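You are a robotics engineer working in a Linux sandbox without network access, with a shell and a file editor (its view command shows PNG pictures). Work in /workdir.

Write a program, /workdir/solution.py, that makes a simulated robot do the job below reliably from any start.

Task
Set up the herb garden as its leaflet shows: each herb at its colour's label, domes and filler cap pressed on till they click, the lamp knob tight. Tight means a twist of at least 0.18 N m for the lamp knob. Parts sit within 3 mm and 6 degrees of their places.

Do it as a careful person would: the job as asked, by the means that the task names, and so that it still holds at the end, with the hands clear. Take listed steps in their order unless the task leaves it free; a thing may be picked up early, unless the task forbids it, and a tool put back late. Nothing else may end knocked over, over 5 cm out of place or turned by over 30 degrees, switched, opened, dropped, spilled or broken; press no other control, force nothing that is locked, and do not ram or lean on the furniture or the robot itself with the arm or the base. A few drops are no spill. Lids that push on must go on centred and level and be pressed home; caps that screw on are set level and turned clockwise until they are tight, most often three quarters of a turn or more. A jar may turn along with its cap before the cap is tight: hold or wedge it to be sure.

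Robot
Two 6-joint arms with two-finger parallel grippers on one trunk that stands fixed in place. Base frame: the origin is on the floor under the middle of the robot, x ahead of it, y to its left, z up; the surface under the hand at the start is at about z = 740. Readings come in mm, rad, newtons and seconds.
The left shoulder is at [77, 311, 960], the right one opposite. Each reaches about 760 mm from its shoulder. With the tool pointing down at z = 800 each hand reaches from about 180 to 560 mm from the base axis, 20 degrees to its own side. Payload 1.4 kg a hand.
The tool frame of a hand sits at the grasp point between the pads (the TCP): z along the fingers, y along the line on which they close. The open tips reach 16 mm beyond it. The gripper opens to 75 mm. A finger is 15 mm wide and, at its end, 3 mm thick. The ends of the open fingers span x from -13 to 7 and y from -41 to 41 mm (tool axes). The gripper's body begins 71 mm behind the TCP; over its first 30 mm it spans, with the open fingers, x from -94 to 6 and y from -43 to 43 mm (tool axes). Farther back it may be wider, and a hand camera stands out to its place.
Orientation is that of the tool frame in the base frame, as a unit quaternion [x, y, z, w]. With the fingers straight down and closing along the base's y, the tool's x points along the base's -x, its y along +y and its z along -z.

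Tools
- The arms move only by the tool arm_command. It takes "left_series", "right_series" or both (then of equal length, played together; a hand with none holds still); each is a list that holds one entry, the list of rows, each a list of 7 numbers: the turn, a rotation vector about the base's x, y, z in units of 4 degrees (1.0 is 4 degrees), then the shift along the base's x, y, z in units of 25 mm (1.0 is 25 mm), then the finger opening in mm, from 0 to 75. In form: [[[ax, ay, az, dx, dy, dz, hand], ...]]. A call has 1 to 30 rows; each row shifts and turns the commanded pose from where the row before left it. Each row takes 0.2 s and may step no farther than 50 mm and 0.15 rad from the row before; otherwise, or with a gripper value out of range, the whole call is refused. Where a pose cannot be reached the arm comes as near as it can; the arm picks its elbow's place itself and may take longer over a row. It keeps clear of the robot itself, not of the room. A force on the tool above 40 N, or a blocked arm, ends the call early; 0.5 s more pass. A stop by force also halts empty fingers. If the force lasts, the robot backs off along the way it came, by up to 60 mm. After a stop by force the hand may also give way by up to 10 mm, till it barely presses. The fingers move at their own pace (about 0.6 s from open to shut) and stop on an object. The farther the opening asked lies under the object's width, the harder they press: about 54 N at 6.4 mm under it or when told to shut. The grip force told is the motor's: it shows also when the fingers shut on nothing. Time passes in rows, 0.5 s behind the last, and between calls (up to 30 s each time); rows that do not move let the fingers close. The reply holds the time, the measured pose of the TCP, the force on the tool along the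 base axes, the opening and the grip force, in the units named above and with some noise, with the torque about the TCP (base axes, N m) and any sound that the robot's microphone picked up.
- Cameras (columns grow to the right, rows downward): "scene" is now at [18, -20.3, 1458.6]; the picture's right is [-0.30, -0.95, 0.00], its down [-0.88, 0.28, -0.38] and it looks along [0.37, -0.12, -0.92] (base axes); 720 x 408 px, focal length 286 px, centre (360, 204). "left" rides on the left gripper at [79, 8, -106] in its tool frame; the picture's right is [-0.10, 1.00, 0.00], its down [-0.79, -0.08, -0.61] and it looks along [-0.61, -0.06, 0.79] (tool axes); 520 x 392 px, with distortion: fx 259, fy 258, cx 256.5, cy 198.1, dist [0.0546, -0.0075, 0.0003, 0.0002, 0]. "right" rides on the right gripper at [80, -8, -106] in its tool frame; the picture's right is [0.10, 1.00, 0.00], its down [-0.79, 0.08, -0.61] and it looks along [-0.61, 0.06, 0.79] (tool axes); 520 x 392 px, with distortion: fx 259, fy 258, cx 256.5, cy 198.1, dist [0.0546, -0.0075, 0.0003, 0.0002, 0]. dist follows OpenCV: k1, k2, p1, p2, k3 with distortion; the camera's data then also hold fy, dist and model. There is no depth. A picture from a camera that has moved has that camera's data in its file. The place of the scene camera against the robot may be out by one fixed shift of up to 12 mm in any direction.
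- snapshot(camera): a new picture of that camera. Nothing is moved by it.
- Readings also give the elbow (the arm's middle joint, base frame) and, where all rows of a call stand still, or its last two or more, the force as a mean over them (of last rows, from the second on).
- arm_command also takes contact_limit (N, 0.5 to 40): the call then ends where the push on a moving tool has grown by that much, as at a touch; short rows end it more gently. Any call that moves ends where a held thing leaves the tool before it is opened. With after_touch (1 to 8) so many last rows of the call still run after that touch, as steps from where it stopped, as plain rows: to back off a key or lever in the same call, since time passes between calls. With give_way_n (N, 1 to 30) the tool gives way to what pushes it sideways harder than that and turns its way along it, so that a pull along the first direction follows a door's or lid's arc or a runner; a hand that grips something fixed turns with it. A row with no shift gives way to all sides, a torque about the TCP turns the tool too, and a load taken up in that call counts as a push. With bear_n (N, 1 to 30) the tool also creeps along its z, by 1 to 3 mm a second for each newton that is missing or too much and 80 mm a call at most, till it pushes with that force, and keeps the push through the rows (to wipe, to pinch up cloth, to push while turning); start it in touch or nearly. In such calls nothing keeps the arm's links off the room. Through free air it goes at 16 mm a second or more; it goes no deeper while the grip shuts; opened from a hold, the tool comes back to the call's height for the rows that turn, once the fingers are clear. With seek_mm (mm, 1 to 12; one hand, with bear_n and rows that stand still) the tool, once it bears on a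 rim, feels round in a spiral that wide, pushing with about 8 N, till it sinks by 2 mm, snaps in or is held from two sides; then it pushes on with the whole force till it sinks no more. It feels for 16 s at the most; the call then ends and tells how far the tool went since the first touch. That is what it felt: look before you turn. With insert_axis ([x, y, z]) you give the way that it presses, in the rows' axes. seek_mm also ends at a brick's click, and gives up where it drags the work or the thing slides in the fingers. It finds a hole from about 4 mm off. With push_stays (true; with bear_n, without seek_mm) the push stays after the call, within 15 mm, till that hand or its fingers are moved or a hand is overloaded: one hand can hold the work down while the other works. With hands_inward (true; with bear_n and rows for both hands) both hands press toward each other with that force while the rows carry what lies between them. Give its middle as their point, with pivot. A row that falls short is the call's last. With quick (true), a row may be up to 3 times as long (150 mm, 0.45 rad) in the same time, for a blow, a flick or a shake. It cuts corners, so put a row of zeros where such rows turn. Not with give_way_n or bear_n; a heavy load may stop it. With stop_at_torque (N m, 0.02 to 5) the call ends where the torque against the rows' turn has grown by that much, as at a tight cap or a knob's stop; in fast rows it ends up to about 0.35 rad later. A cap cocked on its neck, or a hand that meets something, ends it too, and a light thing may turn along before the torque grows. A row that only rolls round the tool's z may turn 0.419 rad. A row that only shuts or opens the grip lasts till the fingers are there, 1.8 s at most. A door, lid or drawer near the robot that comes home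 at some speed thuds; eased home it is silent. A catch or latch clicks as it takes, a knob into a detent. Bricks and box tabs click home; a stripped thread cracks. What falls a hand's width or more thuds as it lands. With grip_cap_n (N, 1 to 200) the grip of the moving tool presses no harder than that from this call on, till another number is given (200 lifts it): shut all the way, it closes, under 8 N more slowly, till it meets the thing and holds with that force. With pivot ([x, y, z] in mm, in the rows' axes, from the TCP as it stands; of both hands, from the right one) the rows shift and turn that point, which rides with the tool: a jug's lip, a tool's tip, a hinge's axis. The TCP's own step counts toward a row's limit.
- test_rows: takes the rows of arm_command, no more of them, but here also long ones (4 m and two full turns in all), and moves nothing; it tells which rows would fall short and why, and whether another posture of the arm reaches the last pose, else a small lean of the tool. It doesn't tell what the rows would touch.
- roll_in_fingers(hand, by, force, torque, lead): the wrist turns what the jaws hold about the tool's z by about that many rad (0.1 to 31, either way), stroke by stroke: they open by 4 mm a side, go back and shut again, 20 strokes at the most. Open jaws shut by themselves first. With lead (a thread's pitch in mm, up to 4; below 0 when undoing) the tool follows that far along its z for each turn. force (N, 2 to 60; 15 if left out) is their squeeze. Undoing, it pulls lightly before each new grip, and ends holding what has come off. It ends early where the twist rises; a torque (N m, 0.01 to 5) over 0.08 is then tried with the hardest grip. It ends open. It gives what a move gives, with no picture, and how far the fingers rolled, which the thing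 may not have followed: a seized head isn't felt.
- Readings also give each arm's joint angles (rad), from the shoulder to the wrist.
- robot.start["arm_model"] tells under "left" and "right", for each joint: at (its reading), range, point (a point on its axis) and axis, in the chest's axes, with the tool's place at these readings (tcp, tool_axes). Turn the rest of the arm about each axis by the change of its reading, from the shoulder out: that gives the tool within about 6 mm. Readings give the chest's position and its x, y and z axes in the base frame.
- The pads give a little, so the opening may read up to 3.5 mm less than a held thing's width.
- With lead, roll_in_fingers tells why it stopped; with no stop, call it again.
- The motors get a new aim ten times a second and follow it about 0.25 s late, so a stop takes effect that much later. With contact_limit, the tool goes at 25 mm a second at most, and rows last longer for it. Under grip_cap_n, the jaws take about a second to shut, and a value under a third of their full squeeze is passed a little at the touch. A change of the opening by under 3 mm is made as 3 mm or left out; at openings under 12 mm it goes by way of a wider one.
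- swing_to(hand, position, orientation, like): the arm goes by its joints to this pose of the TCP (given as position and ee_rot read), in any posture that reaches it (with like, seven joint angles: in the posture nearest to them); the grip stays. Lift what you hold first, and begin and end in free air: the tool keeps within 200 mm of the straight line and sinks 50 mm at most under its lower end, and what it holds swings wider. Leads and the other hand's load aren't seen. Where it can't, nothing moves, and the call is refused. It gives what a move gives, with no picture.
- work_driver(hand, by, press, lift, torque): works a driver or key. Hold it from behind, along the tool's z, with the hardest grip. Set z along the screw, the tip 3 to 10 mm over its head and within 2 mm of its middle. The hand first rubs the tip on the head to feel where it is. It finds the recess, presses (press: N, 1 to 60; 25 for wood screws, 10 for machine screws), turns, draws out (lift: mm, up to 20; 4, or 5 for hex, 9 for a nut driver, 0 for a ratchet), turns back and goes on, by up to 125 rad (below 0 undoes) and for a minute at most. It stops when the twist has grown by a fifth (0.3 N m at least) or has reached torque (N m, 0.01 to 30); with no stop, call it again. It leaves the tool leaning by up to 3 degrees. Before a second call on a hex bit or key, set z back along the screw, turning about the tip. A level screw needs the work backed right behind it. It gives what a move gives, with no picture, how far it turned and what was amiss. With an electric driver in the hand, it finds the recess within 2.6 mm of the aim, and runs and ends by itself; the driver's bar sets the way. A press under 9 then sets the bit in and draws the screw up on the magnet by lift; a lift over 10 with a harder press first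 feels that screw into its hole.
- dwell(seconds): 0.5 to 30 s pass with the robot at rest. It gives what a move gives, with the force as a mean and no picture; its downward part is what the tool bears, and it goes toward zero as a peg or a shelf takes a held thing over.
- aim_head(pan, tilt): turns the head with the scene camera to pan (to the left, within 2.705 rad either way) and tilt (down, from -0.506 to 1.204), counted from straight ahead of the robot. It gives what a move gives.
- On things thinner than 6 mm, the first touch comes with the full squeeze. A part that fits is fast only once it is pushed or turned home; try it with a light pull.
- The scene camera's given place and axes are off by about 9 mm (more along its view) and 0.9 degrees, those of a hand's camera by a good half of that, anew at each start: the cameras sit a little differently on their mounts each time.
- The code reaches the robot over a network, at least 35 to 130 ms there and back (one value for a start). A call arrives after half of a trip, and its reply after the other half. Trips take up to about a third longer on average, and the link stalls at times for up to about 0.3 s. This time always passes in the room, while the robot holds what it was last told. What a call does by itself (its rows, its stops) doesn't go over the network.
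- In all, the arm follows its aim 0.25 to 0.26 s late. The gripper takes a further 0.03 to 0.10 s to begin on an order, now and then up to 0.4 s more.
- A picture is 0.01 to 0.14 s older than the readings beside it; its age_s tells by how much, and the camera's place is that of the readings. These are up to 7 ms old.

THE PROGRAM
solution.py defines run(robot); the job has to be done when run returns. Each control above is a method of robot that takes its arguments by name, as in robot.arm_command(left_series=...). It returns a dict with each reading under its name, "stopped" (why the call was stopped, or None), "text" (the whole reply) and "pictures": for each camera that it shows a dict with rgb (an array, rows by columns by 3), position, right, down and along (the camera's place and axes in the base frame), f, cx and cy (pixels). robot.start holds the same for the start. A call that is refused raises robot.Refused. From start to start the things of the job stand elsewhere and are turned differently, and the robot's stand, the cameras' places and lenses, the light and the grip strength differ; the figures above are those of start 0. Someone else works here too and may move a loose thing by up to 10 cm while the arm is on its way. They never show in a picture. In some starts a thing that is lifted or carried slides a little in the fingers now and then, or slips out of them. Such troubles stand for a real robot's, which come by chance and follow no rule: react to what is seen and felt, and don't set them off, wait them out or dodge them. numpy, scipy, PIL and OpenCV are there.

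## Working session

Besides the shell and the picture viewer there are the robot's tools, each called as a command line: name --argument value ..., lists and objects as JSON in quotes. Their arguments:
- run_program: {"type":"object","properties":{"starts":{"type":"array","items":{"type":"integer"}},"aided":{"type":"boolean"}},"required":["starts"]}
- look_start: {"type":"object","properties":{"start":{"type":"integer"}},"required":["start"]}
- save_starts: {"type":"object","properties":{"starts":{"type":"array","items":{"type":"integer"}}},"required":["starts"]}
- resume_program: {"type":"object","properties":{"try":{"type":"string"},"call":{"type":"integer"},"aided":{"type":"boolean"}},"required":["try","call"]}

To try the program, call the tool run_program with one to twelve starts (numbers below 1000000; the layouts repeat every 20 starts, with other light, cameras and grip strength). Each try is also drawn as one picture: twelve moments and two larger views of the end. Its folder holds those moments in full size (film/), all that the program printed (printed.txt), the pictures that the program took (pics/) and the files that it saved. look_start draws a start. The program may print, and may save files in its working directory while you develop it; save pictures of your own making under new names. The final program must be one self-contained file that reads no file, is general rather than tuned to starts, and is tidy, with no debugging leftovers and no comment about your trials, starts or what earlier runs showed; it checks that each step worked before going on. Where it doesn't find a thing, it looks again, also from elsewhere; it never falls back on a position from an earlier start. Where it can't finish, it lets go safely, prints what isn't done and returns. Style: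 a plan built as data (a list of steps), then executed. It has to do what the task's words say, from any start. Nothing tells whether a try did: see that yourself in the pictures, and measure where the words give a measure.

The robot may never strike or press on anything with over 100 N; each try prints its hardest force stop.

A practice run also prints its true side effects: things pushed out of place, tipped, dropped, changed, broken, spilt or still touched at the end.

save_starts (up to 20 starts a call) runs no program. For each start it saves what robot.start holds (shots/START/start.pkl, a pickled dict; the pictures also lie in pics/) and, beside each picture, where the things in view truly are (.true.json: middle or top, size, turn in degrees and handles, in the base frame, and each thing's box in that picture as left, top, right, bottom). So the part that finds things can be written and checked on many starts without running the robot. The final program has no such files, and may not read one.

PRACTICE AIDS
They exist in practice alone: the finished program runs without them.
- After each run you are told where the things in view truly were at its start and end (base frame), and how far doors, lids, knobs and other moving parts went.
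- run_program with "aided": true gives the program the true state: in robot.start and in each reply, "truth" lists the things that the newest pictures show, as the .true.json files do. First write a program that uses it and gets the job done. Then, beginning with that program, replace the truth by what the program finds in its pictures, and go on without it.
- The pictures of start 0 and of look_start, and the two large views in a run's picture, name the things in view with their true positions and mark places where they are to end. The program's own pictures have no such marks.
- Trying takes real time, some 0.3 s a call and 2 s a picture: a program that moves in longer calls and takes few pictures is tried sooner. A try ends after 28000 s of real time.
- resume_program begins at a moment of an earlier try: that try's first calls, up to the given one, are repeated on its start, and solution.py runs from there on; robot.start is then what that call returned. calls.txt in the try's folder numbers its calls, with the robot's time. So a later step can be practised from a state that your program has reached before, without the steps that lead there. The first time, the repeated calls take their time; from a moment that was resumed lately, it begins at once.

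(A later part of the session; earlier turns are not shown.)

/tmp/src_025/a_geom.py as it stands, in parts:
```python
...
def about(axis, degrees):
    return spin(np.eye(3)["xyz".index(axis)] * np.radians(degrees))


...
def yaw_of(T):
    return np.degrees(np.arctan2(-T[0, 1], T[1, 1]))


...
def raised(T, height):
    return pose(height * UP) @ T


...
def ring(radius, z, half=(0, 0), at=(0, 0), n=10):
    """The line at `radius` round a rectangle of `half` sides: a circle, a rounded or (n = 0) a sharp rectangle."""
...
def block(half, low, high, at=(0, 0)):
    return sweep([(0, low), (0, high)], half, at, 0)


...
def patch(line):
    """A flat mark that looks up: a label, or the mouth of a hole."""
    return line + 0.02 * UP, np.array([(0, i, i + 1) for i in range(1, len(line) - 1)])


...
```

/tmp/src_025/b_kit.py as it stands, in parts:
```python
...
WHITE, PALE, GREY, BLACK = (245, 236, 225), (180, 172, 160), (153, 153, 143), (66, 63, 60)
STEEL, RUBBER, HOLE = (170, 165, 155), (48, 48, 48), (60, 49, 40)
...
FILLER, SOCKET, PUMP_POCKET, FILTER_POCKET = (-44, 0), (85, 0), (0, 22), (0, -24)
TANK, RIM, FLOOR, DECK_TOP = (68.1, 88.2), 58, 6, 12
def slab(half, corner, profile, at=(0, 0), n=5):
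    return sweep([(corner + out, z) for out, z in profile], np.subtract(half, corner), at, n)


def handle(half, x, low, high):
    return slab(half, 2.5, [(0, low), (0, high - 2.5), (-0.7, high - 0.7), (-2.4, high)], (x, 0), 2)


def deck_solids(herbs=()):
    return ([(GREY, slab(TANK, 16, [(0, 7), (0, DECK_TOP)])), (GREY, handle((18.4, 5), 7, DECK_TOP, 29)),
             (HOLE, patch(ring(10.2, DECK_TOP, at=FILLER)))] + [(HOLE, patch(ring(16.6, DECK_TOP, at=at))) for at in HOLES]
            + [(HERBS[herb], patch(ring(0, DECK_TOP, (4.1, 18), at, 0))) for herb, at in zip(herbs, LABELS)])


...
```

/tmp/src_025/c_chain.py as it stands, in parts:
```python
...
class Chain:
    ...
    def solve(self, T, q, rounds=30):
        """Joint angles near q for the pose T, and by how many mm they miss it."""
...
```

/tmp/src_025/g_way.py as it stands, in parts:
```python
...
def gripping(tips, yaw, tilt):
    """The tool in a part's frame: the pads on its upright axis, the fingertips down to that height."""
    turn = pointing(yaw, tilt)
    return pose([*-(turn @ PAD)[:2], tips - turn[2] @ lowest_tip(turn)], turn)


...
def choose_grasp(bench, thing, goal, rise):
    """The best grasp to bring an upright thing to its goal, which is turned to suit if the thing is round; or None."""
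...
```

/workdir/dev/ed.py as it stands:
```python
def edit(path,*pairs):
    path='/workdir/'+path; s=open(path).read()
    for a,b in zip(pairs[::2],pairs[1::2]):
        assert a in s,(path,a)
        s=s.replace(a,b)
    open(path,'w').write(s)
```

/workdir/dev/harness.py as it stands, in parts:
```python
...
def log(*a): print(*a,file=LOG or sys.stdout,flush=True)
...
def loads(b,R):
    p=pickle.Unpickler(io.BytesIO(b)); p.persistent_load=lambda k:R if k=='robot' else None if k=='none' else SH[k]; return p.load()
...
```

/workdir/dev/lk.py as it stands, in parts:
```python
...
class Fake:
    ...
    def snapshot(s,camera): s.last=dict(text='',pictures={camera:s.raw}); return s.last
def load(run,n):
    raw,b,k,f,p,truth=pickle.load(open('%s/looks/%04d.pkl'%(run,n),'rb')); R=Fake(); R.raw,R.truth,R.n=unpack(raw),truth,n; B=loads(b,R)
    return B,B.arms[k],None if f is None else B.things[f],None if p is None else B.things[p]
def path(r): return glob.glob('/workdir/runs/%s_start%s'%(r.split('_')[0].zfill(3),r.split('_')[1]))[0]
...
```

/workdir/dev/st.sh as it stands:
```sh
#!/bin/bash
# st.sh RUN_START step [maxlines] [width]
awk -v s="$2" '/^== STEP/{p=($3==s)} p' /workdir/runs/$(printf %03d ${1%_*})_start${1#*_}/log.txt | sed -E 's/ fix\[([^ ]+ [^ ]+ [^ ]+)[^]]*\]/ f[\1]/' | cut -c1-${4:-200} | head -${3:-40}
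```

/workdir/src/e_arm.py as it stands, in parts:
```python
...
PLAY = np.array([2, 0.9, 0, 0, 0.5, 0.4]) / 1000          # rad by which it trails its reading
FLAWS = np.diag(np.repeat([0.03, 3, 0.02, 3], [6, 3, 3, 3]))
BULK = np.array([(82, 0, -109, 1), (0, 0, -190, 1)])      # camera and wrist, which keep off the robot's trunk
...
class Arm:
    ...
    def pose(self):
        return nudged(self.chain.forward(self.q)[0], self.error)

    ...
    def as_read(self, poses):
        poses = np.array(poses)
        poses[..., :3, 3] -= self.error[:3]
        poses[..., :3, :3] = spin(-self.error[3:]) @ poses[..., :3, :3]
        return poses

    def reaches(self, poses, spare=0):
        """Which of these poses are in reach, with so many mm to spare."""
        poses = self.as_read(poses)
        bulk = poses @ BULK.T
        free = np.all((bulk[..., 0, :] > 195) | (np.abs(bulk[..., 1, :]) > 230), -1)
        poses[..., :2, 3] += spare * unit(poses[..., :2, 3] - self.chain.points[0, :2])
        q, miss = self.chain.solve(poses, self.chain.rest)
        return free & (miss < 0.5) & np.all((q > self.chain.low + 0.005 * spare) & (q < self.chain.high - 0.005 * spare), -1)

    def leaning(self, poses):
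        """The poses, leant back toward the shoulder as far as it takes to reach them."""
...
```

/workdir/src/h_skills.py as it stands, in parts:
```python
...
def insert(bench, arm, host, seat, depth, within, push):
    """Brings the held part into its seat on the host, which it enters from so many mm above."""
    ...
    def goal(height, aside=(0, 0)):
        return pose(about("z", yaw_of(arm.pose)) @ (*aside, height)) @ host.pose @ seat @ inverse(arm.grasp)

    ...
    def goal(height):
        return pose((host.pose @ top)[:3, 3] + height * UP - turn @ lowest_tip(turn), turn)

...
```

```bash
cd /workdir; cat > dev/t45.py <<'EOF'
import re,glob,collections,numpy as np
R=collections.defaultdict(list)
for f in sorted(glob.glob('runs/025_*/log.txt')):
    step=None
    for l in open(f):
        if l.startswith('== STEP'): step=int(l.split()[2])
        m=re.match(r'(\d+) \d+s (\w+) ([lr]) .* w[\d.]+ ([\d.]+) \| (\w+) ([\d.]+)/(\d+) d',l)
        if m: R[(m[2],m[5],step if step in(6,21,22,23,20) else 0)].append((float(m[6]),int(m[7]),float(m[4]),f.split('start')[1].split('/')[0],m[1]))
for k,v in sorted(R.items()):
    a=np.array([x[:3] for x in v]); low=[(x[3],x[4],x[0],x[1]) for x in v if x[0]<0.35 and x[1]>30]
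    print(k,len(v),'share',np.percentile(a[a[:,1]>30,0],[2,10,50]).round(2) if (a[:,1]>30).any() else '', 'count',np.percentile(a[:,1],[5,50]).round(),'all',np.percentile(a[:,2],[1,10,50]).round(2),len(low),[x for x in low if x[0]!='11'][:4])
EOF
python3 dev/t45.py
```

```text
('draw_tank', 'tank', 0) 12 share [0.64 0.64 0.68] count [949. 980.] all [0.61 0.64 0.68] 0 []
('fit_in', 'lamp', 22) 11 share [0.79 0.8  0.83] count [256. 280.] all [0.8  0.83 0.88] 0 []
('fit_in', 'tank', 0) 168 share [0.64 0.75 0.87] count [514. 996.] all [0.74 0.79 0.86] 0 []
('fit_in', 'tank', 6) 11 share [0.94 0.95 0.98] count [28. 30.] all [0.86 0.88 0.9 ] 0 []
('fit_in', 'tank', 20) 11 share [0.6  0.62 0.67] count [170. 176.] all [0.78 0.8  0.82] 0 []
('fit_in', 'tank', 21) 11 share [0.64 0.65 0.67] count [54. 78.] all [0.88 0.89 0.91] 0 []
('insert', 'lamp', 22) 98 share [0.74 0.76 0.82] count [280. 349.] all [0.79 0.83 0.87] 0 []
('insert', 'stand', 20) 7 share [0.84 0.85 0.87] count [83. 89.] all [0.88 0.89 0.91] 0 []
('insert', 'tank', 0) 894 share [0.61 0.72 0.85] count [ 561. 1012.] all [0.71 0.76 0.85] 2 [('5', '313', 0.14, 561), ('5', '340', 0.09, 510)]
('insert', 'tank', 6) 87 share [0.   0.02 0.94] count [  0. 149.] all [0.74 0.75 0.87] 20 []
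('insert', 'tank', 20) 94 share [0.6  0.63 0.7 ] count [131. 154.] all [0.78 0.8  0.85] 0 []
('insert', 'tank', 21) 76 share [0.59 0.64 0.69] count [ 84. 134.] all [0.78 0.84 0.87] 0 []
('press', 'tank', 0) 77 share [0.66 0.7  0.83] count [479. 981.] all [0.7  0.77 0.84] 0 []
('push_tank', 'tank', 0) 186 share [0.71 0.78 0.86] count [382. 467.] all [0.68 0.76 0.84] 0 []
('put_down', 'deck', 0) 12 share [0.95 0.96 0.97] count [575. 638.] all [0.73 0.74 0.82] 0 []
('put_down', 'dill', 0) 2 share [0.88 0.88 0.89] count [145. 146.] all [0.8  0.8  0.82] 0 []
('put_down', 'dome', 0) 1 share [0.53 0.53 0.53] count [101. 101.] all [0.74 0.74 0.74] 0 []
('put_down', 'knob', 22) 2 share [0.81 0.82 0.85] count [79. 82.] all [0.8  0.81 0.84] 0 []
('put_down', 'mast', 20) 1 share [0.8 0.8 0.8] count [232. 232.] all [0.86 0.86 0.86] 0 []
('screw', 'lamp', 23) 353 share [0.7  0.73 0.8 ] count [352. 371.] all [0.61 0.64 0.71] 0 []
('take', 'basil', 0) 35 share [0.77 0.79 0.85] count [ 94. 120.] all [0.79 0.84 0.88] 0 []
('take', 'basket', 0) 144 share [0.75 0.79 0.9 ] count [198. 225.] all [0.77 0.8  0.84] 0 []
('take', 'cap', 0) 41 share [0.66 0.74 0.87] count [49. 64.] all [0.77 0.8  0.85] 0 []
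('take', 'chive', 0) 37 share [0.55 0.6  0.64] count [ 94. 121.] all [0.75 0.76 0.79] 0 []
('take', 'deck', 0) 39 share [0.95 0.96 0.97] count [705. 932.] all [0.75 0.78 0.83] 0 []
('take', 'deck', 6) 38 share [0.88 0.91 0.96] count [517. 654.] all [0.72 0.76 0.81] 0 []
('take', 'dill', 0) 44 share [0.71 0.74 0.84] count [ 95. 127.] all [0.68 0.76 0.82] 0 []
('take', 'dome', 0) 155 share [0.41 0.51 0.64] count [78. 93.] all [0.51 0.67 0.75] 1 [('9', '390', 0.29, 116)]
('take', 'filter', 0) 37 share [0.6  0.7  0.83] count [65. 95.] all [0.8  0.81 0.85] 0 []
('take', 'knob', 22) 48 share [0.78 0.81 0.87] count [58. 83.] all [0.69 0.85 0.88] 0 []
('take', 'lamp', 21) 37 share [0.92 0.92 0.95] count [308. 418.] all [0.91 0.93 0.95] 0 []
('take', 'mast', 20) 42 share [0.75 0.8  0.85] count [178. 206.] all [0.82 0.85 0.88] 0 []
('take', 'pump', 0) 39 share [0.74 0.75 0.87] count [138. 150.] all [0.78 0.79 0.82] 0 []
('take', 'tank', 0) 45 share [0.63 0.66 0.72] count [ 929. 1023.] all [0.74 0.76 0.82] 0 []
('take', 'thyme', 0) 39 share [0.65 0.68 0.74] count [ 93. 121.] all [0.79 0.82 0.85] 0 []
```

```bash
cd /workdir; bash dev/st.sh 25_5 12 40 190; sed -n 309,314p runs/025_start5/calls.txt; cat dev/lk.py | head -30
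```

```text
== STEP 12 call 303 herb at its label
305 454s take l tcp[413 116 840] y-15 t18 f[-0.4 -0.6 1.3] w42.3 0.90 | dill 0.91/126 d[0.1 0.2 -0] E:dil[-0.1 0.1 -0]
308 457s take l tcp[412 117 814] y-15 t18 f[0 0.5 0.4] w42.3 0.88 | dill 0.85/140 d[0 0 -0] E:dil[-0.2 0.2 -0]
310 460s take l tcp[413 117 813] y-15 t18 f[0 0.4 0.2] w24.4 0.87 | dill 0.83/103 d[0.2 -0.1 -0] E:dil[0.4 0.9 -0]
313 467s insert l tcp[431 -87 906] y-30 t17 f[-0.6 0.5 -0.2] w24.4 0.10 | tank 0.14/561 d[0.9 -1.9 0.7] | dill 0.64/128 rel[31.6 -48.6 93.3] E:dil[9.1 -8.3 13.3]
P herb at its label: the tank is not where it was
315 475s put_down l tcp[512 29 831] y-15 t18 f[0.6 -1.6 1.7] w24.4 0.83 | dill 0.66/128 rel[116.4 65.9 18.9] E:dil[1.4 0 -1.1]
317 478s put_down l tcp[514 29 816] y-15 t18 f[-0.3 0.6 -0.4] w24.4 0.80 | dill 0.76/125 rel[118.1 66.1 3.3] E:dil[1 0.2 -0.7]
319 479s put_down l tcp[515 28 815] y-15 t18 f[0.3 0.5 -0.8] w24.4 0.80 | dill 0.79/123 rel[119.1 64.9 2.8] E:dil[0.9 0.1 -1.2]
P  moved dill 0.33 [np.float64(0.63), np.float64(0.9), np.float64(0.9)] [-1 -1.2 0]
323 483s put_down l tcp[513 26 836] y-15 t19 f[-0.1 0 -0.5] w35.4 0.85 | dill 0.90/145 d[-1.1 -1.4 -0] E:dil[0.4 -0.6 0]
326 495s glance r tcp[420 -43 898] y67 t0 f[0.5 -1.1 -2.2] w75.1 0.83
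P  glance [418 -41.3 779.1] [1.08, 0.36, 0.35, 0.35, 0.35]
328 500s glance r tcp[420 -44 862] y7 t-0 f[0.8 -2 -1.7] w75.1 0.75
P  second 1.09 [402.7 -41.1 749.7] 1
331 513s take l tcp[516 26 840] y-15 t18 f[0.2 -0.5 0.5] w41.5 0.86 | dill 0.95/144 d[-0.2 0.5 0] E:dil[0.4 -0.3 0]
335 516s take l tcp[513 27 811] y-15 t18 f[-0.1 0.2 -0.4] w41.5 0.79 | dill 0.84/160 d[-0.1 0 0] E:dil[0.3 -0.3 0]
337 519s take l tcp[513 27 811] y-15 t18 f[0.3 -0.3 0.3] w24.6 0.80 | dill 0.73/121 d[0.1 -0.5 0] E:dil[0.5 -0.3 0]
340 526s insert l tcp[439 -87 911] y-45 t18 f[0.5 0.3 -0.2] w24.6 0.11 | tank 0.09/510 d[-1.4 -0.4 -0.7] | dill 0.70/126 rel[41.9 -51.4 100.5] E:dil[18.9 -17.4 23.5]
P herb at its label: the tank is not where it was
342 534s put_down l tcp[513 25 827] y-15 t17 f[-0.8 -2 1.6] w24.4 0.79 | dill 0.56/126 rel[118.3 62.4 16.1] E:dil[-1.6 -0.1 -0.9]
344 536s put_down l tcp[514 26 817] y-15 t18 f[-0.7 -0.1 -1.2] w24.4 0.77 | dill 0.62/126 rel[119.7 63.4 6.2] E:dil[-1.4 0 -0.8]
346 537s put_down l tcp[513 27 815] y-15 t18 f[0.2 -0.2 0.4] w24.4 0.77 | dill 0.64/126 rel[118.5 64.2 4] E:dil[-1.6 -0.1 -1]
P  moved dill 0.26 [0.6, np.float64(0.9), np.float64(0.89)] [3.4 -0.5 0]
350 542s put_down l tcp[515 26 835] y-15 t18 f[0.4 0.5 -0.2] w35.4 0.80 | dill 0.88/146 d[3.3 -0.6 0] E:dil[-0.5 -1.1 0]
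353 553s glance r tcp[416 -41 897] y66 t-0 f[-1 -1.2 -1] w75.1 0.86
P  glance [416.4 -40.9 779.1] [1.06, 0.36, 0.34, 0.32, 0.31]
355 558s glance r tcp[418 -45 861] y6 t0 f[0.2 -2.6 -0.9] w75.1 0.78
P  second 1.04 [401 -42.1 750.1] 1
358 571s take l tcp[520 23 842] y-15 t18 f[-0.1 -0.9 0.4] w41.5 0.83 | dill 0.95/143 d[-0.2 0.9 0] E:dil[-0.5 -0.5 0]
362 574s take l tcp[519 25 813] y-15 t18 f[-0.3 0.1 -0.4] w41.5 0.78 | dill 0.84/162 d[0.2 -0.3 0] E:dil[-0.3 -0.7 0]
P  moved dill 0.47 [np.float64(0.77), np.float64(0.84), np.float64(0.84)] [1.5 -0.2 -0]
364 577s take l tcp[520 25 812] y-15 t18 f[0.5 0.5 0.3] w24.4 0.78 | dill 0.82/117 d[1.6 0 -0] E:dil[1.2 -1 -0]
367 584s insert l tcp[433 -85 905] y-30 t18 f[-2 2.9 -2.8] w24.4 0.87 | tank 0.84/563 d[0.9 1.2 -0.2] | dill 0.84/125 rel[34.2 -47.8 93.3] E:dil[1.3 -1.1 -0.7]
370 586s insert l tcp[436 -89 889] y-30 t18 f[1 -0.4 1.2] w24.4 0.83 | tank 0.77/603 d[-1 0.9 0.2] | dill 0.78/125 rel[37.6 -53.6 77] E:dil[0.8 0.4 0]
373 589s insert l tcp[434 -88 890] y-30 t19 f[-0.3 -0.5 -0.3] w24.4 0.85 | tank 0.80/596 d[0 0.2 -0] | dill 0.80/125 rel[35.8 -53.8 77.7] E:dil[1 0.6 -0.3]
376 591s insert l tcp[434 -88 887] y-30 t19 f[0.2 -0.8 1] w24.4 0.84 | tank 0.79/615 d[0 0.1 0] | dill 0.80/125 rel[36.5 -53 75.3] E:dil[0.7 0.4 0.3]
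378 593s insert l tcp[433 -86 880] y-30 t18 f[0 -0.4 0] w24.4 0.83 | tank 0.79/671 d[0 -0.1 -0] | dill 0.82/125 rel[35.7 -51 68.3] E:dil[0.8 0.2 0.3]
380 597s insert l tcp[434 -87 841] y-30 t19 f[0.5 0.2 -0.3] w24.4 0.78 | tank 0.76/808 d[-0.3 -0.1 0.1] | dill 0.80/77 rel[36.8 -51.7 28.9] E:dil[0.7 0.6 -0.1]
384 601s fit_in l tcp[435 -87 869] y-30 t19 f[0.1 -0.2 -0.1] w35.4 0.81 | tank 0.78/721 d[0.2 -0.2 -0.1] | dill 0.89/106 rel[35.9 -51.7 28.2] E:dil[0.1 0.3 -0.8]
309 459.6 s arm_command
310 459.7 s snapshot
311 461.9 s arm_command
312 466.8 s arm_command
313 466.9 s snapshot
314 474.9 s arm_command
"""lk.py RUN n... : redo these looks with the present code and draw them (n suffixed with r: raw picture)"""
import sys,glob
from harness import *
from vis import grid
class Fake:
    n=clock=0
    def snapshot(s,camera): s.last=dict(text='',pictures={camera:s.raw}); return s.last
def load(run,n):
    raw,b,k,f,p,truth=pickle.load(open('%s/looks/%04d.pkl'%(run,n),'rb')); R=Fake(); R.raw,R.truth,R.n=unpack(raw),truth,n; B=loads(b,R)
    return B,B.arms[k],None if f is None else B.things[f],None if p is None else B.things[p]
def path(r): return glob.glob('/workdir/runs/%s_start%s'%(r.split('_')[0].zfill(3),r.split('_')[1]))[0]
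if __name__=='__main__':
    ims=[]
    for n in sys.argv[2:]:
        B,a,f,p=load(path(sys.argv[1]),int(n.rstrip('r'))); B.look(a,f,p)
        o=Outline(B.picture,B.standing()+[a.held]*bool(a.held),hand_parts(a.pose,a.width),True)
        if n[-1]=='r': o.rows=o.rows[:0]
        im=draw(o,1.5 if len(sys.argv)<7 else 1); cv2.putText(im,n,(5,25),0,0.9,(0,255,255),2); ims.append(im)
    cv2.imwrite('/workdir/pics/m.png',grid(ims,2 if len(ims)<5 else 3))
```

```bash
cd /workdir; cat > solution.py <<'EOF'
import sys; sys.path[:0]=['/workdir/src','/workdir/dev']
import numpy as np
def run(robot):
    np.set_printoptions(precision=3,suppress=True,linewidth=200)
    def show(r):
        t=r.get('truth'); t=t['things'] if isinstance(t,dict) else t or []
        print(r['clock'],r['left_position'],r['left_joint angles'],[e['centre'] for e in t if 'dill' in e['name'] and 'label' not in e['name']][:1])
    show(robot.start)
    for k in range(4):
        show(robot.snapshot(camera='left'))
    for k in range(2):
        robot.dwell(seconds=1); show(robot.snapshot(camera='left'))
EOF
```

```text
(no output)
```

resume_program --try "025_start5" --call 339 --aided true

```text
start 5: the program crashed; ended at 526 s after 1 calls; force stops 0; side effects: hg plug is still touched; picture: runs/026_start5/film.png
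truly, at the start (base frame, mm): water pump middle [510.0, 265.0, 771.0], turned -90.0 degrees; pump filter middle [510.0, 191.0, 766.0], turned -90.0 degrees; grow deck middle [393.0, -40.0, 763.0], turned -90.0 degrees; grow basket middle [434.0, 265.0, 773.0], turned -90.0 degrees; basil plug middle [357.0, 118.0, 777.0], turned -90.0 degrees; grow basket middle [434.0, 191.0, 773.0], turned -90.0 degrees; dill plug middle [417.0, 118.0, 777.0], turned -90.0 degrees; grow basket middle [362.0, 265.0, 773.0], turned -90.0 degrees; thyme plug middle [477.0, 118.0, 777.0], turned -90.0 degrees; grow basket middle [362.0, 191.0, 773.0], turned -90.0 degrees; chive plug middle [537.0, 118.0, 777.0], turned -90.0 degrees; lamp mast middle [617.0, 125.0, 833.0], turned -90.0 degrees; grow lamp middle [570.0, -280.0, 762.0], turned -90.0 degrees; filler cap middle [582.0, 265.0, 759.0], turned -90.0 degrees; grow dome middle [360.0, -215.0, 767.0], turned -90.0 degrees; grow dome middle [360.0, -297.0, 767.0], turned -90.0 degrees
truly, at the end (base frame, mm): grow deck middle [400.0, -36.0, 814.0], turned -90.0 degrees; grow basket middle [373.0, 17.0, 798.0], turned -105.0 degrees; grow basket middle [435.0, -87.0, 798.0], turned -104.0 degrees; dill plug middle [423.0, -71.0, 854.0], turned -120.0 degrees; grow basket middle [374.0, -88.0, 798.0], turned -120.0 degrees; grow basket middle [435.0, 16.0, 798.0], turned -90.0 degrees; lamp mast middle [617.0, 125.0, 833.0], turned -90.0 degrees; grow lamp middle [570.0, -280.0, 762.0], turned -90.0 degrees; filler cap middle [356.0, -36.0, 814.0], turned -104.0 degrees; grow dome middle [360.0, -215.0, 767.0], turned -90.0 degrees; grow dome middle [360.0, -297.0, 767.0], turned -90.0 degrees; grow dome middle [440.0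, -215.0, 767.0], turned -90.0 degrees; grow dome middle [440.0, -297.0, 767.0], turned -90.0 degrees; lamp knob middle [582.0, 195.0, 757.0], turned -90.0 degrees; garden tank middle [415.0, -35.0, 778.0], turned -90.0 degrees; brown board middle [492.0, -40.0, 753.0], turned -90.0 degrees
525.8 [430.0, -102.8, 918.9] [0.824, 1.108, 0.0, 0.382, 1.258, 1.583, 0.082] [[423.0, -71.0, 852.0]]
Traceback (most recent call last):
  File "solution.py", line 10, in run
    show(robot.snapshot(camera='left'))
    ~~~~^^^^^^^^^^^^^^^^^^^^^^^^^^^^^^^
  File "solution.py", line 7, in show
    print(r['clock'],r['left_position'],r['left_joint angles'],[e['centre'] for e in t if 'dill' in e['name'] and 'label' not in e['name']][:1])
          ~^^^^^^^^^
KeyError: 'clock'
```

```bash
cd /workdir; cat > solution.py <<'EOF'
import numpy as np
def run(robot):
    def show(r):
        t=r.get('truth'); t=t['things'] if isinstance(t,dict) else t or []
        print(r.get('clock'),r.get('left_position'),r.get('left_joint angles'),r.get('left_contact_force'),r.get('left_elbow'),[e['centre'] for e in t if 'dill' in e['name'] and 'label' not in e['name']][:1])
    show(robot.start)
    for k in range(2):
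        show(robot.snapshot(camera='left'))
    for k in range(2):
        show(robot.dwell(seconds=1)); show(robot.snapshot(camera='left'))
    for k in range(4):
        show(robot.arm_command(left_series=[[[0,0,0,0,0,0.2,0],[0]*7]])); show(robot.snapshot(camera='left'))
EOF
```

```text
(no output)
```

resume_program --try "025_start5" --call 339 --aided true

```text
start 5: the program ran to its end; ended at 534 s after 14 calls; force stops 2, the hardest at 40 N; side effects: hg plug is still touched; picture: runs/027_start5/film.png
truly, at the start (base frame, mm): water pump middle [510.0, 265.0, 771.0], turned -90.0 degrees; pump filter middle [510.0, 191.0, 766.0], turned -90.0 degrees; grow deck middle [393.0, -40.0, 763.0], turned -90.0 degrees; grow basket middle [434.0, 265.0, 773.0], turned -90.0 degrees; basil plug middle [357.0, 118.0, 777.0], turned -90.0 degrees; grow basket middle [434.0, 191.0, 773.0], turned -90.0 degrees; dill plug middle [417.0, 118.0, 777.0], turned -90.0 degrees; grow basket middle [362.0, 265.0, 773.0], turned -90.0 degrees; thyme plug middle [477.0, 118.0, 777.0], turned -90.0 degrees; grow basket middle [362.0, 191.0, 773.0], turned -90.0 degrees; chive plug middle [537.0, 118.0, 777.0], turned -90.0 degrees; lamp mast middle [617.0, 125.0, 833.0], turned -90.0 degrees; grow lamp middle [570.0, -280.0, 762.0], turned -90.0 degrees; filler cap middle [582.0, 265.0, 759.0], turned -90.0 degrees; grow dome middle [360.0, -215.0, 767.0], turned -90.0 degrees; grow dome middle [360.0, -297.0, 767.0], turned -90.0 degrees
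truly, at the end (base frame, mm): grow deck middle [400.0, -36.0, 814.0], turned -90.0 degrees; grow basket middle [373.0, 17.0, 798.0], turned -105.0 degrees; grow basket middle [435.0, -87.0, 798.0], turned -104.0 degrees; dill plug middle [423.0, -71.0, 850.0], turned -124.0 degrees; grow basket middle [374.0, -88.0, 798.0], turned -120.0 degrees; grow basket middle [435.0, 16.0, 798.0], turned -90.0 degrees; lamp mast middle [617.0, 125.0, 833.0], turned -90.0 degrees; grow lamp middle [570.0, -280.0, 762.0], turned -90.0 degrees; filler cap middle [356.0, -36.0, 814.0], turned -104.0 degrees; grow dome middle [360.0, -215.0, 767.0], turned -90.0 degrees; grow dome middle [360.0, -297.0, 767.0], turned -90.0 degrees; grow dome middle [440.0, -215.0, 767.0], turned -90.0 degrees; grow dome middle [440.0, -297.0, 767.0], turned -90.0 degrees; lamp knob middle [582.0, 195.0, 757.0], turned -90.0 degrees; garden tank middle [415.0, -35.0, 778.0], turned -90.0 degrees; brown board middle [492.0, -40.0, 753.0], turned -90.0 degrees
525.8 [430.0, -102.8, 918.9] [0.824, 1.108, 0.0, 0.382, 1.258, 1.583, 0.082] [-2.9, 4.7, 0.1] [233.9, 111.9, 1077.9] [[423.0, -71.0, 852.0]]
None None None None None [[423.0, -71.0, 854.0]]
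None None None None None [[423.0, -71.0, 854.0]]
527.6 [420.0, -91.9, 893.8] [0.826, 1.115, 0.0, 0.456, 1.267, 1.583, 0.082] [-18.0, 21.0, -7.7] [234.0, 111.0, 1075.9] [[422.0, -70.0, 850.0]]
None None None None None [[422.0, -70.0, 850.0]]
529.3 [419.9, -91.9, 893.8] [0.826, 1.115, 0.0, 0.456, 1.267, 1.583, 0.082] [-18.3, 20.2, -7.5] [234.0, 111.0, 1075.9] [[422.0, -70.0, 850.0]]
None None None None None [[422.0, -70.0, 850.0]]
530.4 [418.2, -89.5, 888.0] [0.824, 1.136, 0.0, 0.435, 1.288, 1.583, 0.082] [4.3, -4.3, 1.1] [236.0, 110.2, 1071.1] [[422.0, -70.0, 850.0]]
None None None None None [[422.0, -70.0, 850.0]]
531.5 [420.1, -91.2, 900.1] [0.824, 1.119, 0.0, 0.422, 1.292, 1.581, 0.082] [-4.1, 4.4, -1.4] [234.9, 110.9, 1075.0] [[422.0, -70.0, 857.0]]
None None None None None [[422.0, -70.0, 857.0]]
532.6 [417.3, -88.5, 890.3] [0.824, 1.117, 0.0, 0.466, 1.278, 1.583, 0.082] [-24.9, 26.6, -10.6] [235.0, 111.0, 1076.1] [[421.0, -68.0, 850.0]]
None None None None None [[421.0, -68.0, 850.0]]
533.6 [417.5, -88.8, 880.9] [0.824, 1.147, 0.0, 0.443, 1.283, 1.583, 0.082] [4.1, -5.4, 3.1] [237.1, 108.9, 1069.1] [[423.0, -71.0, 850.0]]
None None None None None [[423.0, -71.0, 850.0]]
```

```bash
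cd /workdir/dev; cat > t46.py <<'EOF'
from lk import *
import collections,re
T=pickle.load(open('/tmp/t38.pkl','rb'))
np.set_printoptions(precision=2,suppress=True,linewidth=200)
R=collections.defaultdict(list)
for s in T:
    out,stops=T[s]
    if not R: print(s,out[0].keys(),out[0]['ideal'].low,out[0]['ideal'].high)
    marks=[(int(l.split()[4]),int(l.split()[2])) for l in open(path('25_%s'%s)+'/log.txt') if l.startswith('== STEP')]
    for e in out:
        st=max(k for c,k in marks if c<=e['n'])
        R[(st,e['fn'],e['side'][0])].append(e['q'][2])
for k,v in sorted(R.items()):
    if min(v)<0.7: print(k,len(v),np.percentile(v,[0,20,50]))
EOF
python3 t46.py
```

```text
0 dict_keys(['n', 'fn', 'side', 'q', 'aim', 'way', 'lead', 'told', 'held', 'w', 'ideal', 'F']) [-2.58 -1.54  0.03 -1.54  0.03 -2.06] [3.02 2.06 3.05 1.54 3.11 2.06]
(2, 'take', 'l') 45 [0.59 0.7  0.75]
(3, 'put_down', 'r') 36 [0.45 0.64 0.77]
(4, 'put_down', 'r') 12 [0.51 0.71 0.74]
(6, 'take', 'r') 38 [0.59 0.72 0.77]
(7, 'take', 'l') 41 [0.64 0.71 0.77]
(8, 'insert', 'l') 48 [0.42 0.64 0.71]
(9, 'fit_in', 'l') 11 [0.68 0.7  0.76]
(10, 'insert', 'l') 57 [0.47 0.69 0.76]
(11, 'fit_in', 'l') 11 [0.69 0.78 0.8 ]
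(12, 'insert', 'l') 8 [0.38 0.5  0.64]
(12, 'take', 'r') 35 [0.63 0.72 0.76]
(14, 'insert', 'l') 55 [0.56 0.72 0.79]
(14, 'take', 'l') 37 [0.68 0.77 0.83]
(17, 'fit_in', 'r') 11 [0.65 0.7  0.74]
(17, 'insert', 'r') 58 [0.51 0.73 0.79]
(17, 'press', 'r') 16 [0.66 0.73 0.8 ]
(20, 'insert', 'l') 101 [0.64 0.83 0.92]
(22, 'insert', 'l') 90 [0.43 0.69 0.76]
(22, 'insert', 'r') 8 [0.67 0.8  0.85]
(22, 'take', 'l') 45 [0.68 1.21 1.28]
(23, 'fit_in', 'l') 10 [0.53 0.56 0.63]
(23, 'screw', 'r') 353 [0.46 0.71 0.78]
```

```bash
cd /workdir; cat > /tmp/e2.py <<'EOF'
import sys; sys.path.insert(0,'/workdir/dev')
from ed import edit
edit('src/e_arm.py',
"""FLAWS = np.diag""","""BENT = 0.45                                               # rad at the elbow: a straighter arm is unsteady
FLAWS = np.diag""",
"""        q, miss = self.chain.solve(poses, self.chain.rest)
        return free & (miss < 0.5) & np.all((q > self.chain.low + 0.005 * spare) & (q < self.chain.high - 0.005 * spare), -1)
""","""        q, miss = self.chain.solve(poses, self.chain.rest)
        play = np.minimum(q - self.chain.low, self.chain.high - q).min(-1)
        return free & (miss < 0.5) & (play > 0.005 * spare) & (q[..., 2] > BENT)
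""")
edit('src/b_kit.py',
"""    return ([(GREY, slab(TANK, 16, [(0, 7), (0, DECK_TOP)])), (GREY, handle((18.4, 5), 7, DECK_TOP, 29)),
             (HOLE, patch(ring(10.2, DECK_TOP, at=FILLER)))] +""",
"""    return ([(GREY, slab(TANK, 16, [(0, 7), (0, DECK_TOP)])), (GREY, handle((18.4, 5), 7, DECK_TOP, 29)),
             (GREY, block(np.subtract(TANK, 20), 0, 7)), (HOLE, patch(ring(10.2, DECK_TOP, at=FILLER)))]
            +""")
EOF
python3 /tmp/e2.py; cd dev; cat > t47.py <<'EOF'
from lk import *
import e_arm
class Done(Exception): pass
def fake_fetch(bench,thing,goal,rise):
    g=choose_grasp(bench,thing,goal,rise)
    if not g: raise Done('none')
    a=g.arm; q=[a.chain.solve(a.as_read(T@g.tool),a.chain.rest)[0][2] for T in(thing.pose,g.goal,raised(g.goal,rise))]
    raise Done('%s t%d y%d/%d q%s'%(a.side[0],round(-np.degrees(np.arcsin(g.tool[2,0]))),yaw_of(thing.pose@g.tool),yaw_of(g.goal@g.tool),' '.join('%.2f'%x for x in q)))
J.fetch=fake_fetch; J.draw_tank=lambda b,goal: fake_fetch(b,b.one('tank'),goal,30); J.recover=lambda *a,**k:None
for k in [1,2]+list(range(4,23)):
    row=[]
    for s in sys.argv[1:]:
        for bent in (0.1,0.45):
            e_arm.BENT=bent
            B=loads(pickle.load(open(path(s)+'/state%d.pkl'%k,'rb'))[0],Fake())
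            try: J.PLAN[k][1](B,*J.PLAN[k][2:])
            except Done as e: row.append(str(e).ljust(33))
    print('%2d'%k,'|'.join(row))
EOF
python3 t47.py 25_5 25_2
```

```text
 1 r t30 y0/0 q1.92 0.76 0.76       |r t30 y0/0 q1.92 0.76 0.76       |r t30 y0/0 q1.92 0.80 0.80       |r t30 y0/0 q1.92 0.80 0.80       
 2 l t21 y-89/-89 q0.72 1.73 1.69   |l t24 y-89/-89 q0.84 1.79 1.75   |l t24 y-90/-90 q0.79 1.77 1.73   |l t24 y-90/-90 q0.79 1.77 1.73   
 4 l t9 y0/1 q1.35 1.06 1.01        |l t9 y0/1 q1.35 1.06 1.01        |l t9 y-1/0 q1.26 0.98 0.92       |l t9 y-1/0 q1.26 0.98 0.92       
 5 l t9 y0/0 q1.45 1.36 1.32        |l t9 y0/0 q1.45 1.36 1.32        |l t9 y0/0 q1.36 1.29 1.25        |l t9 y0/0 q1.36 1.29 1.25        
 6 r t30 y0/1 q0.82 1.81 1.77       |r t30 y0/1 q0.82 1.81 1.77       |r t27 y0/0 q0.72 1.78 1.74       |r t27 y0/0 q0.72 1.78 1.74       
 7 l t9 y0/-14 q0.82 1.39 1.34      |l t9 y0/-14 q0.82 1.39 1.34      |l t12 y0/-30 q0.83 1.42 1.37     |l t12 y0/-30 q0.83 1.42 1.37     
 8 l t18 y-14/-29 q1.99 0.91 0.69   |l t18 y-14/-29 q1.99 0.91 0.69   |l t18 y-15/-29 q1.93 0.83 0.59   |l t18 y-15/-45 q1.93 0.86 0.62   
 9 l t9 y-15/-14 q2.13 1.22 1.07    |l t9 y-15/-14 q2.13 1.22 1.07    |l t9 y-14/-14 q2.07 1.16 1.01    |l t9 y-14/-14 q2.07 1.16 1.01    
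10 l t9 y0/-29 q2.21 0.93 0.71      |l t9 y0/-29 q2.21 0.93 0.71      |l t9 y0/-29 q2.15 0.87 0.64      |l t9 y0/-29 q2.15 0.87 0.64      
11 l t9 y0/-14 q1.87 1.55 1.43      |l t9 y0/-14 q1.87 1.55 1.43      |l t9 y0/-14 q1.80 1.50 1.38      |l t9 y0/-14 q1.80 1.50 1.38      
12 l t18 y-15/-30 q1.93 0.87 0.56   |r t21 y29/15 q0.79 1.66 1.53     |r t21 y29/14 q0.84 1.70 1.57     |r t21 y29/14 q0.84 1.70 1.57     
13 l t9 y-15/-15 q1.99 1.21 1.03    |l t9 y-15/-15 q1.99 1.21 1.03    |l t9 y-14/-14 q1.93 1.14 0.95    |l t9 y-14/-14 q1.93 1.14 0.95    
14 l t9 y-75/-30 q0.90 0.88 0.57    |l t12 y-75/-30 q0.99 1.01 0.78   |l t12 y-74/-29 q0.89 0.97 0.74   |l t12 y-74/-29 q0.89 0.97 0.74   
15 l t9 y-15/-15 q1.38 1.53 1.38    |l t9 y-15/-15 q1.38 1.53 1.38    |l t9 y-15/-15 q1.29 1.48 1.33    |l t9 y-15/-15 q1.29 1.48 1.33    
16 r t9 y0/14 q1.69 1.33 1.28       |r t9 y0/14 q1.69 1.33 1.28       |r t9 y0/15 q1.72 1.38 1.33       |r t9 y0/15 q1.72 1.38 1.33       
17 r t9 y14/14 q2.09 0.81 0.73      |r t9 y14/14 q2.09 0.81 0.73      |r t9 y0/14 q2.12 0.87 0.79       |r t9 y0/14 q2.12 0.87 0.79       
18 r t9 y0/14 q2.14 1.67 1.62       |r t9 y0/14 q2.14 1.67 1.62       |r t9 y0/15 q2.17 1.70 1.66       |r t9 y0/15 q2.17 1.70 1.66       
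19 r t9 y0/29 q1.74 1.26 1.20       |r t9 y0/29 q1.74 1.26 1.20       |r t9 y0/15 q1.77 1.29 1.24       |r t9 y0/15 q1.77 1.29 1.24       
20 l t30 y0/1 q0.93 1.11 0.87       |l t30 y0/1 q0.93 1.11 0.87       |l t30 y-1/0 q0.80 1.05 0.80      |l t33 y-1/0 q0.95 1.14 0.93      
21 r t9 y0/2 q0.90 1.02 0.85        |r t9 y0/2 q0.90 1.02 0.85        |r t9 y0/0 q0.97 1.07 0.90        |r t9 y0/0 q0.97 1.07 0.90        
22 l t24 y0/-14 q1.35 0.78 0.59     |l t24 y0/-29 q1.35 0.84 0.67     |l t24 y0/-29 q1.25 0.74 0.54     |l t27 y0/-15 q1.35 0.83 0.68     
```

```bash
cd /workdir/dev; cat > t48.py <<'EOF'
from lk import *
import e_arm
for s in sys.argv[1:]:
    B=loads(pickle.load(open(path(s)+'/state23.pkl','rb'))[0],Fake()); knob=B.one('knob'); row=[]
    yaws=np.arange(120,-121,-6)
    for bent,spare,tilt in((0.1,16,30),(0.5,16,30),(0.5,8,30),(0.5,8,35)):
        e_arm.BENT=bent
        hold=lambda yaw: knob.pose@pose(turn=about('z',-yaw_of(knob.pose)))@gripping(knob.kind.tips,yaw,tilt)
        row.append([(y.max(),y.min()) if len(y) else () for y in(yaws[a.reaches([hold(y) for y in yaws],spare)] for a in B.arms)])
    print(s,' | '.join(str(np.array(r,object).tolist()).replace('np.int64','') for r in row))
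EOF
python3 t48.py 25_5 25_2 25_0 25_9; cd ..; for s in 2 5 9; do bash dev/st.sh 25_$s 23 400 170 | grep stroke | awk 'NR<3 || /stroke [0-9]+ [12] /' | cut -c1-120; done;  grep -c stroke runs/025_start*/log.txt | tr '\n' ' ' | sed 's/runs.025_start//g; s/.log.txt//g'
```

```text
25_5 [[(12), (-90)], [(90), (-30)]] | [[(6), (-84)], [(90), (-30)]] | [[(12), (-90)], [(96), (-36)]] | [[(18), (-96)], [(102), (-36)]]
25_2 [[(6), (-90)], [(96), (-36)]] | [[(0), (-84)], [(96), (-36)]] | [[(6), (-90)], [(102), (-36)]] | [[(18), (-96)], [(102), (-42)]]
25_0 [[(0), (-78)], [(90), (-30)]] | [[(-6), (-72)], [(90), (-30)]] | [[(6), (-84)], [(96), (-36)]] | [[(12), (-90)], [(102), (-36)]]
25_9 [[(-12), (-66)], [(90), (-30)]] | [[(-18), (-60)], [(90), (-30)]] | [[(-6), (-66)], [(96), (-36)]] | [[(6), (-84)], [(102), (-36)]]
P  stroke 0 0 96 -36 [-3 -3.4 -1] [6 -1 3] 24.8 knob [85.8 0 24.4] lamp [0.1 -3.3 -0.5]
P  stroke 1 0 96 -36 [-2.7 -4.9 -2.5] [3 9 4] 24.8 knob [85.8 0 24.4] lamp [-0.6 -3.2 -0.4]
P  stroke 16 1 96 31 [0.3 -0.4 -0.5] [1 -10 2] 24.5 knob [85.1 0.1 18.8] lamp [-0.6 -1.6 -1.5]
P  stroke 17 2 96 84 [-6 -1.9 -3] [6 -11 -3] 24.8 knob [85 0.2 18.5] lamp [-0.2 -0.9 -1.4]
P  stroke 0 0 90 -30 [-3.6 -3.2 -0.3] [-7 -3 4] 24.6 knob [85.8 0 24.4] lamp [0.1 -2.9 1.6]
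P  stroke 1 0 90 -30 [-3.3 -4.4 -0.2] [-10 2 5] 24.4 knob [85.8 0 24.4] lamp [0.4 -2.7 1.9]
P  stroke 18 1 90 71 [-4.2 -1.5 -1.3] [1 -8 5] 24.6 knob [85.2 0 18.3] lamp [0.1 -0.9 0.8]
P  stroke 19 2 90 59 [-3.4 -1.7 1] [4 -11 4] 24.6 knob [84.9 0.1 18.4] lamp [0.1 -0.7 0.7]
P  stroke 0 0 90 -29 [-0.6 -0.3 0.7] [-14 5 1] 24.5 knob [85.8 0 24.4] lamp [0.8 -3.2 2.8]
P  stroke 1 0 90 -29 [1.3 1.7 1.9] [-2 -1 5] 24.8 knob [85.8 0 24.4] lamp [1.2 -2.9 3]
P  stroke 18 1 90 6 [3.2 2.9 2.3] [-1 -3 -12] 24.8 knob [85.4 0.5 18.1] lamp [0.1 -0.8 2.4]
P  stroke 19 2 90 58 [-4.7 -2.2 -2.1] [13 -7 5] 24.5 knob [85.4 0.4 18] lamp [0.4 -0.8 2.3]
0:21 10:19 11:0 12:17 13:20 2:18 4:20 5:20 6:19 7:19 8:19 9:20 
```

```bash
cd /workdir; for f in runs/02[45]_*/log.txt; do awk -v f=${f:5:11} '/^== STEP/{s=$3} /^P  moved/{gsub(/np.float64/,""); n=split($0,a,"["); split(a[n],b," "); if (b[1]*b[1]+b[2]*b[2]>100) print f,s,$3,$4,a[n]} /^P [a-z]/ && !/placed/ {print f,s,$0}' $f; done | cut -c1-120 | uniq -c | head -60
```

```text
      1 024_start1/ 1 P draw the tank within reach: the deck is gone
      1 024_start1/ 16 P dome pressed on: the dome has moved
      1 024_start1/ 21 P the right arm stopped: stopped in row 12 (right hand): the torque grew by the amount asked; the command
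      1 024_start1/ 21 P the right arm stopped: stopped in row 3 (right hand): the torque grew by the amount asked; the commande
      1 024_start13 14 P dome pressed on: the dome has moved
      1 024_start13 18 P mast into its socket: the mast has moved
      1 024_start13 18 P mast into its socket: the mast is not in its place
      1 024_start13 18 P mast into its socket: the mast has moved
      1 024_start13 18 P mast into its socket: the right arm does not reach
      1 024_start13 18 P mast into its socket: there is no room for the mast
      5 024_start13 18 P clear: there is no room for the mast
      3 024_start14 4 P deck onto the tank: the tank is gone
      2 024_start14 12 P herb at its label: the left hand does not get to the chive
      1 024_start14 14 P dome pressed on: the dome has moved
      5 024_start14 18 P mast into its socket: no hand can bring the mast to its place
      2 024_start15 4 P deck onto the tank: the deck is not in its place
      1 024_start15 10 P herb at its label: the dill is not in its place
      1 024_start15 10 P herb at its label: the dill is gone
      1 024_start15 10 P herb at its label: the left hand does not get to the tank
      2 024_start15 10 P herb at its label: the dill is gone
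      1 024_start16 21 P the right arm stopped: stopped in row 16 (right hand): the torque grew by the amount asked; the command
      1 024_start16 21 P the right arm stopped: stopped in row 3 (right hand): the torque grew by the amount asked; the commande
      1 024_start17 7 P basket into the deck: the left arm stopped: stopped in row 15 (left hand): the held thing left the tool;
      1 024_start17 7 P basket into the deck: the basket is gone
      2 024_start17 9 P basket into the deck: no hand can bring the basket to its place
      3 024_start17 9 P basket into the deck: the basket is gone
      1 024_start18 12 P herb at its label: the chive is not in its place
      1 024_start18 12 P herb at its label: the chive is gone
      1 024_start18 16 P dome pressed on: the dome has moved
      1 024_start18 18 P mast into its socket: the mast is not in its place
      1 024_start18 18 P mast into its socket: the right arm stopped: stopped in row 21 (right hand): the arm was blocked; the c
      3 024_start18 18 P mast into its socket: there is no room for the mast
      5 024_start18 18 P clear: there is no room for the mast
      1 024_start19 3 P pump into the tank: the left arm stopped: stopped in row 9 (left hand): the held thing left the tool; th
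      1 024_start19 14 P dome pressed on: the dome has moved
      1 024_start19 15 P dome pressed on: the dome has moved
      1 024_start19 16 P dome pressed on: the dome has moved
      1 024_start19 18 P mast into its socket: the mast is not in its place
      1 024_start19 18 P mast into its socket: the right arm does not reach
      3 024_start19 18 P mast into its socket: there is no room for the mast
      5 024_start19 18 P clear: there is no room for the mast
      1 024_start2/ 12 P herb at its label: the left hand does not get to the chive
      1 024_start2/ 16 P dome pressed on: the dome does not click
      4 024_start2/ 16 P dome pressed on: the dome is gone
      1 024_start3/ 10 P herb at its label: the dill is not in its place
      1 024_start3/ 12 P herb at its label: the left hand does not get to the chive
      1 024_start3/ 14 P dome pressed on: the dome has moved
      1 024_start3/ 21 P the right arm stopped: stopped in row 10 (right hand): the torque grew by the amount asked; the command
      1 024_start3/ 21 P the right arm stopped: stopped in row 4 (right hand): the torque grew by the amount asked; the commande
      1 024_start4/ 15 P dome pressed on: the right arm does not reach
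      1 024_start4/ 15 P dome pressed on: the right hand does not get to the tank
      1 024_start4/ 15 P dome pressed on: the dome is gone
      1 024_start4/ 15 P dome pressed on: the right hand does not get to the tank
      1 024_start4/ 15 P dome pressed on: the dome is gone
      1 024_start5/ 2 P filter into the tank: the left hand does not get to the tank
      1 024_start5/ 2 P filter into the tank: the left arm stopped: stopped in row 25 (left hand): the force on the tool passed 
      1 024_start5/ 2 P filter into the tank: the left hand does not get to the filter
      1 024_start5/ 2 P filter into the tank: the tank is gone
      1 024_start5/ 2 P filter into the tank: the left arm does not reach
      6 025_start0/ 24 P garden back to the tank's place: the right hand does not get to the tank
```

```bash
cd /workdir; for f in runs/025_*/log.txt; do awk -v f=${f:9:7} '/^== STEP/{s=$3} /^P  moved/{gsub(/np.float64/,""); n=split($0,a,"["); split(a[n],b," "); if (b[1]*b[1]+b[2]*b[2]>64) print f,s,$3,$4,a[n]} /^P [a-z]/ && !/placed/ {print f,s,$0}' $f; done | cut -c1-100 | uniq -c | head -50
```

```text
      6 start0/ 24 P garden back to the tank's place: the right hand does not get to the tank
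      1 start11 6 tank 0.09 17.3 14.5 0]
      1 start11 6 P deck onto the tank: the right hand does not get to the tank
      1 start11 6 tank 0.16 0.2 -8.4 0]
      5 start11 6 P deck onto the tank: the right arm does not reach
      1 start13 16 dome 0.0 -38.6 58.4 0]
      1 start4/ 22 knob 0.01 55.7 -28.6 0]
      2 start5/ 12 P herb at its label: the tank is not where it was
      1 start5/ 18 P dome pressed on: the dome does not click
      1 start5/ 20 P mast into its socket: the left hand does not get to the tank
      1 start5/ 24 tank 0.29 -0.3 10.4 0]
      1 start6/ 4 basket 0.02 -18.7 35.9 -0]
      1 start7/ 21 P lamp onto the mast: the lamp has slipped out of the fingers
      2 start7/ 22 P knob onto its screw: the left hand does not get to the lamp
      2 start7/ 23 P knob tight: the right hand does not get to the lamp
      4 start7/ 24 P garden back to the tank's place: the right hand does not get to the tank
```

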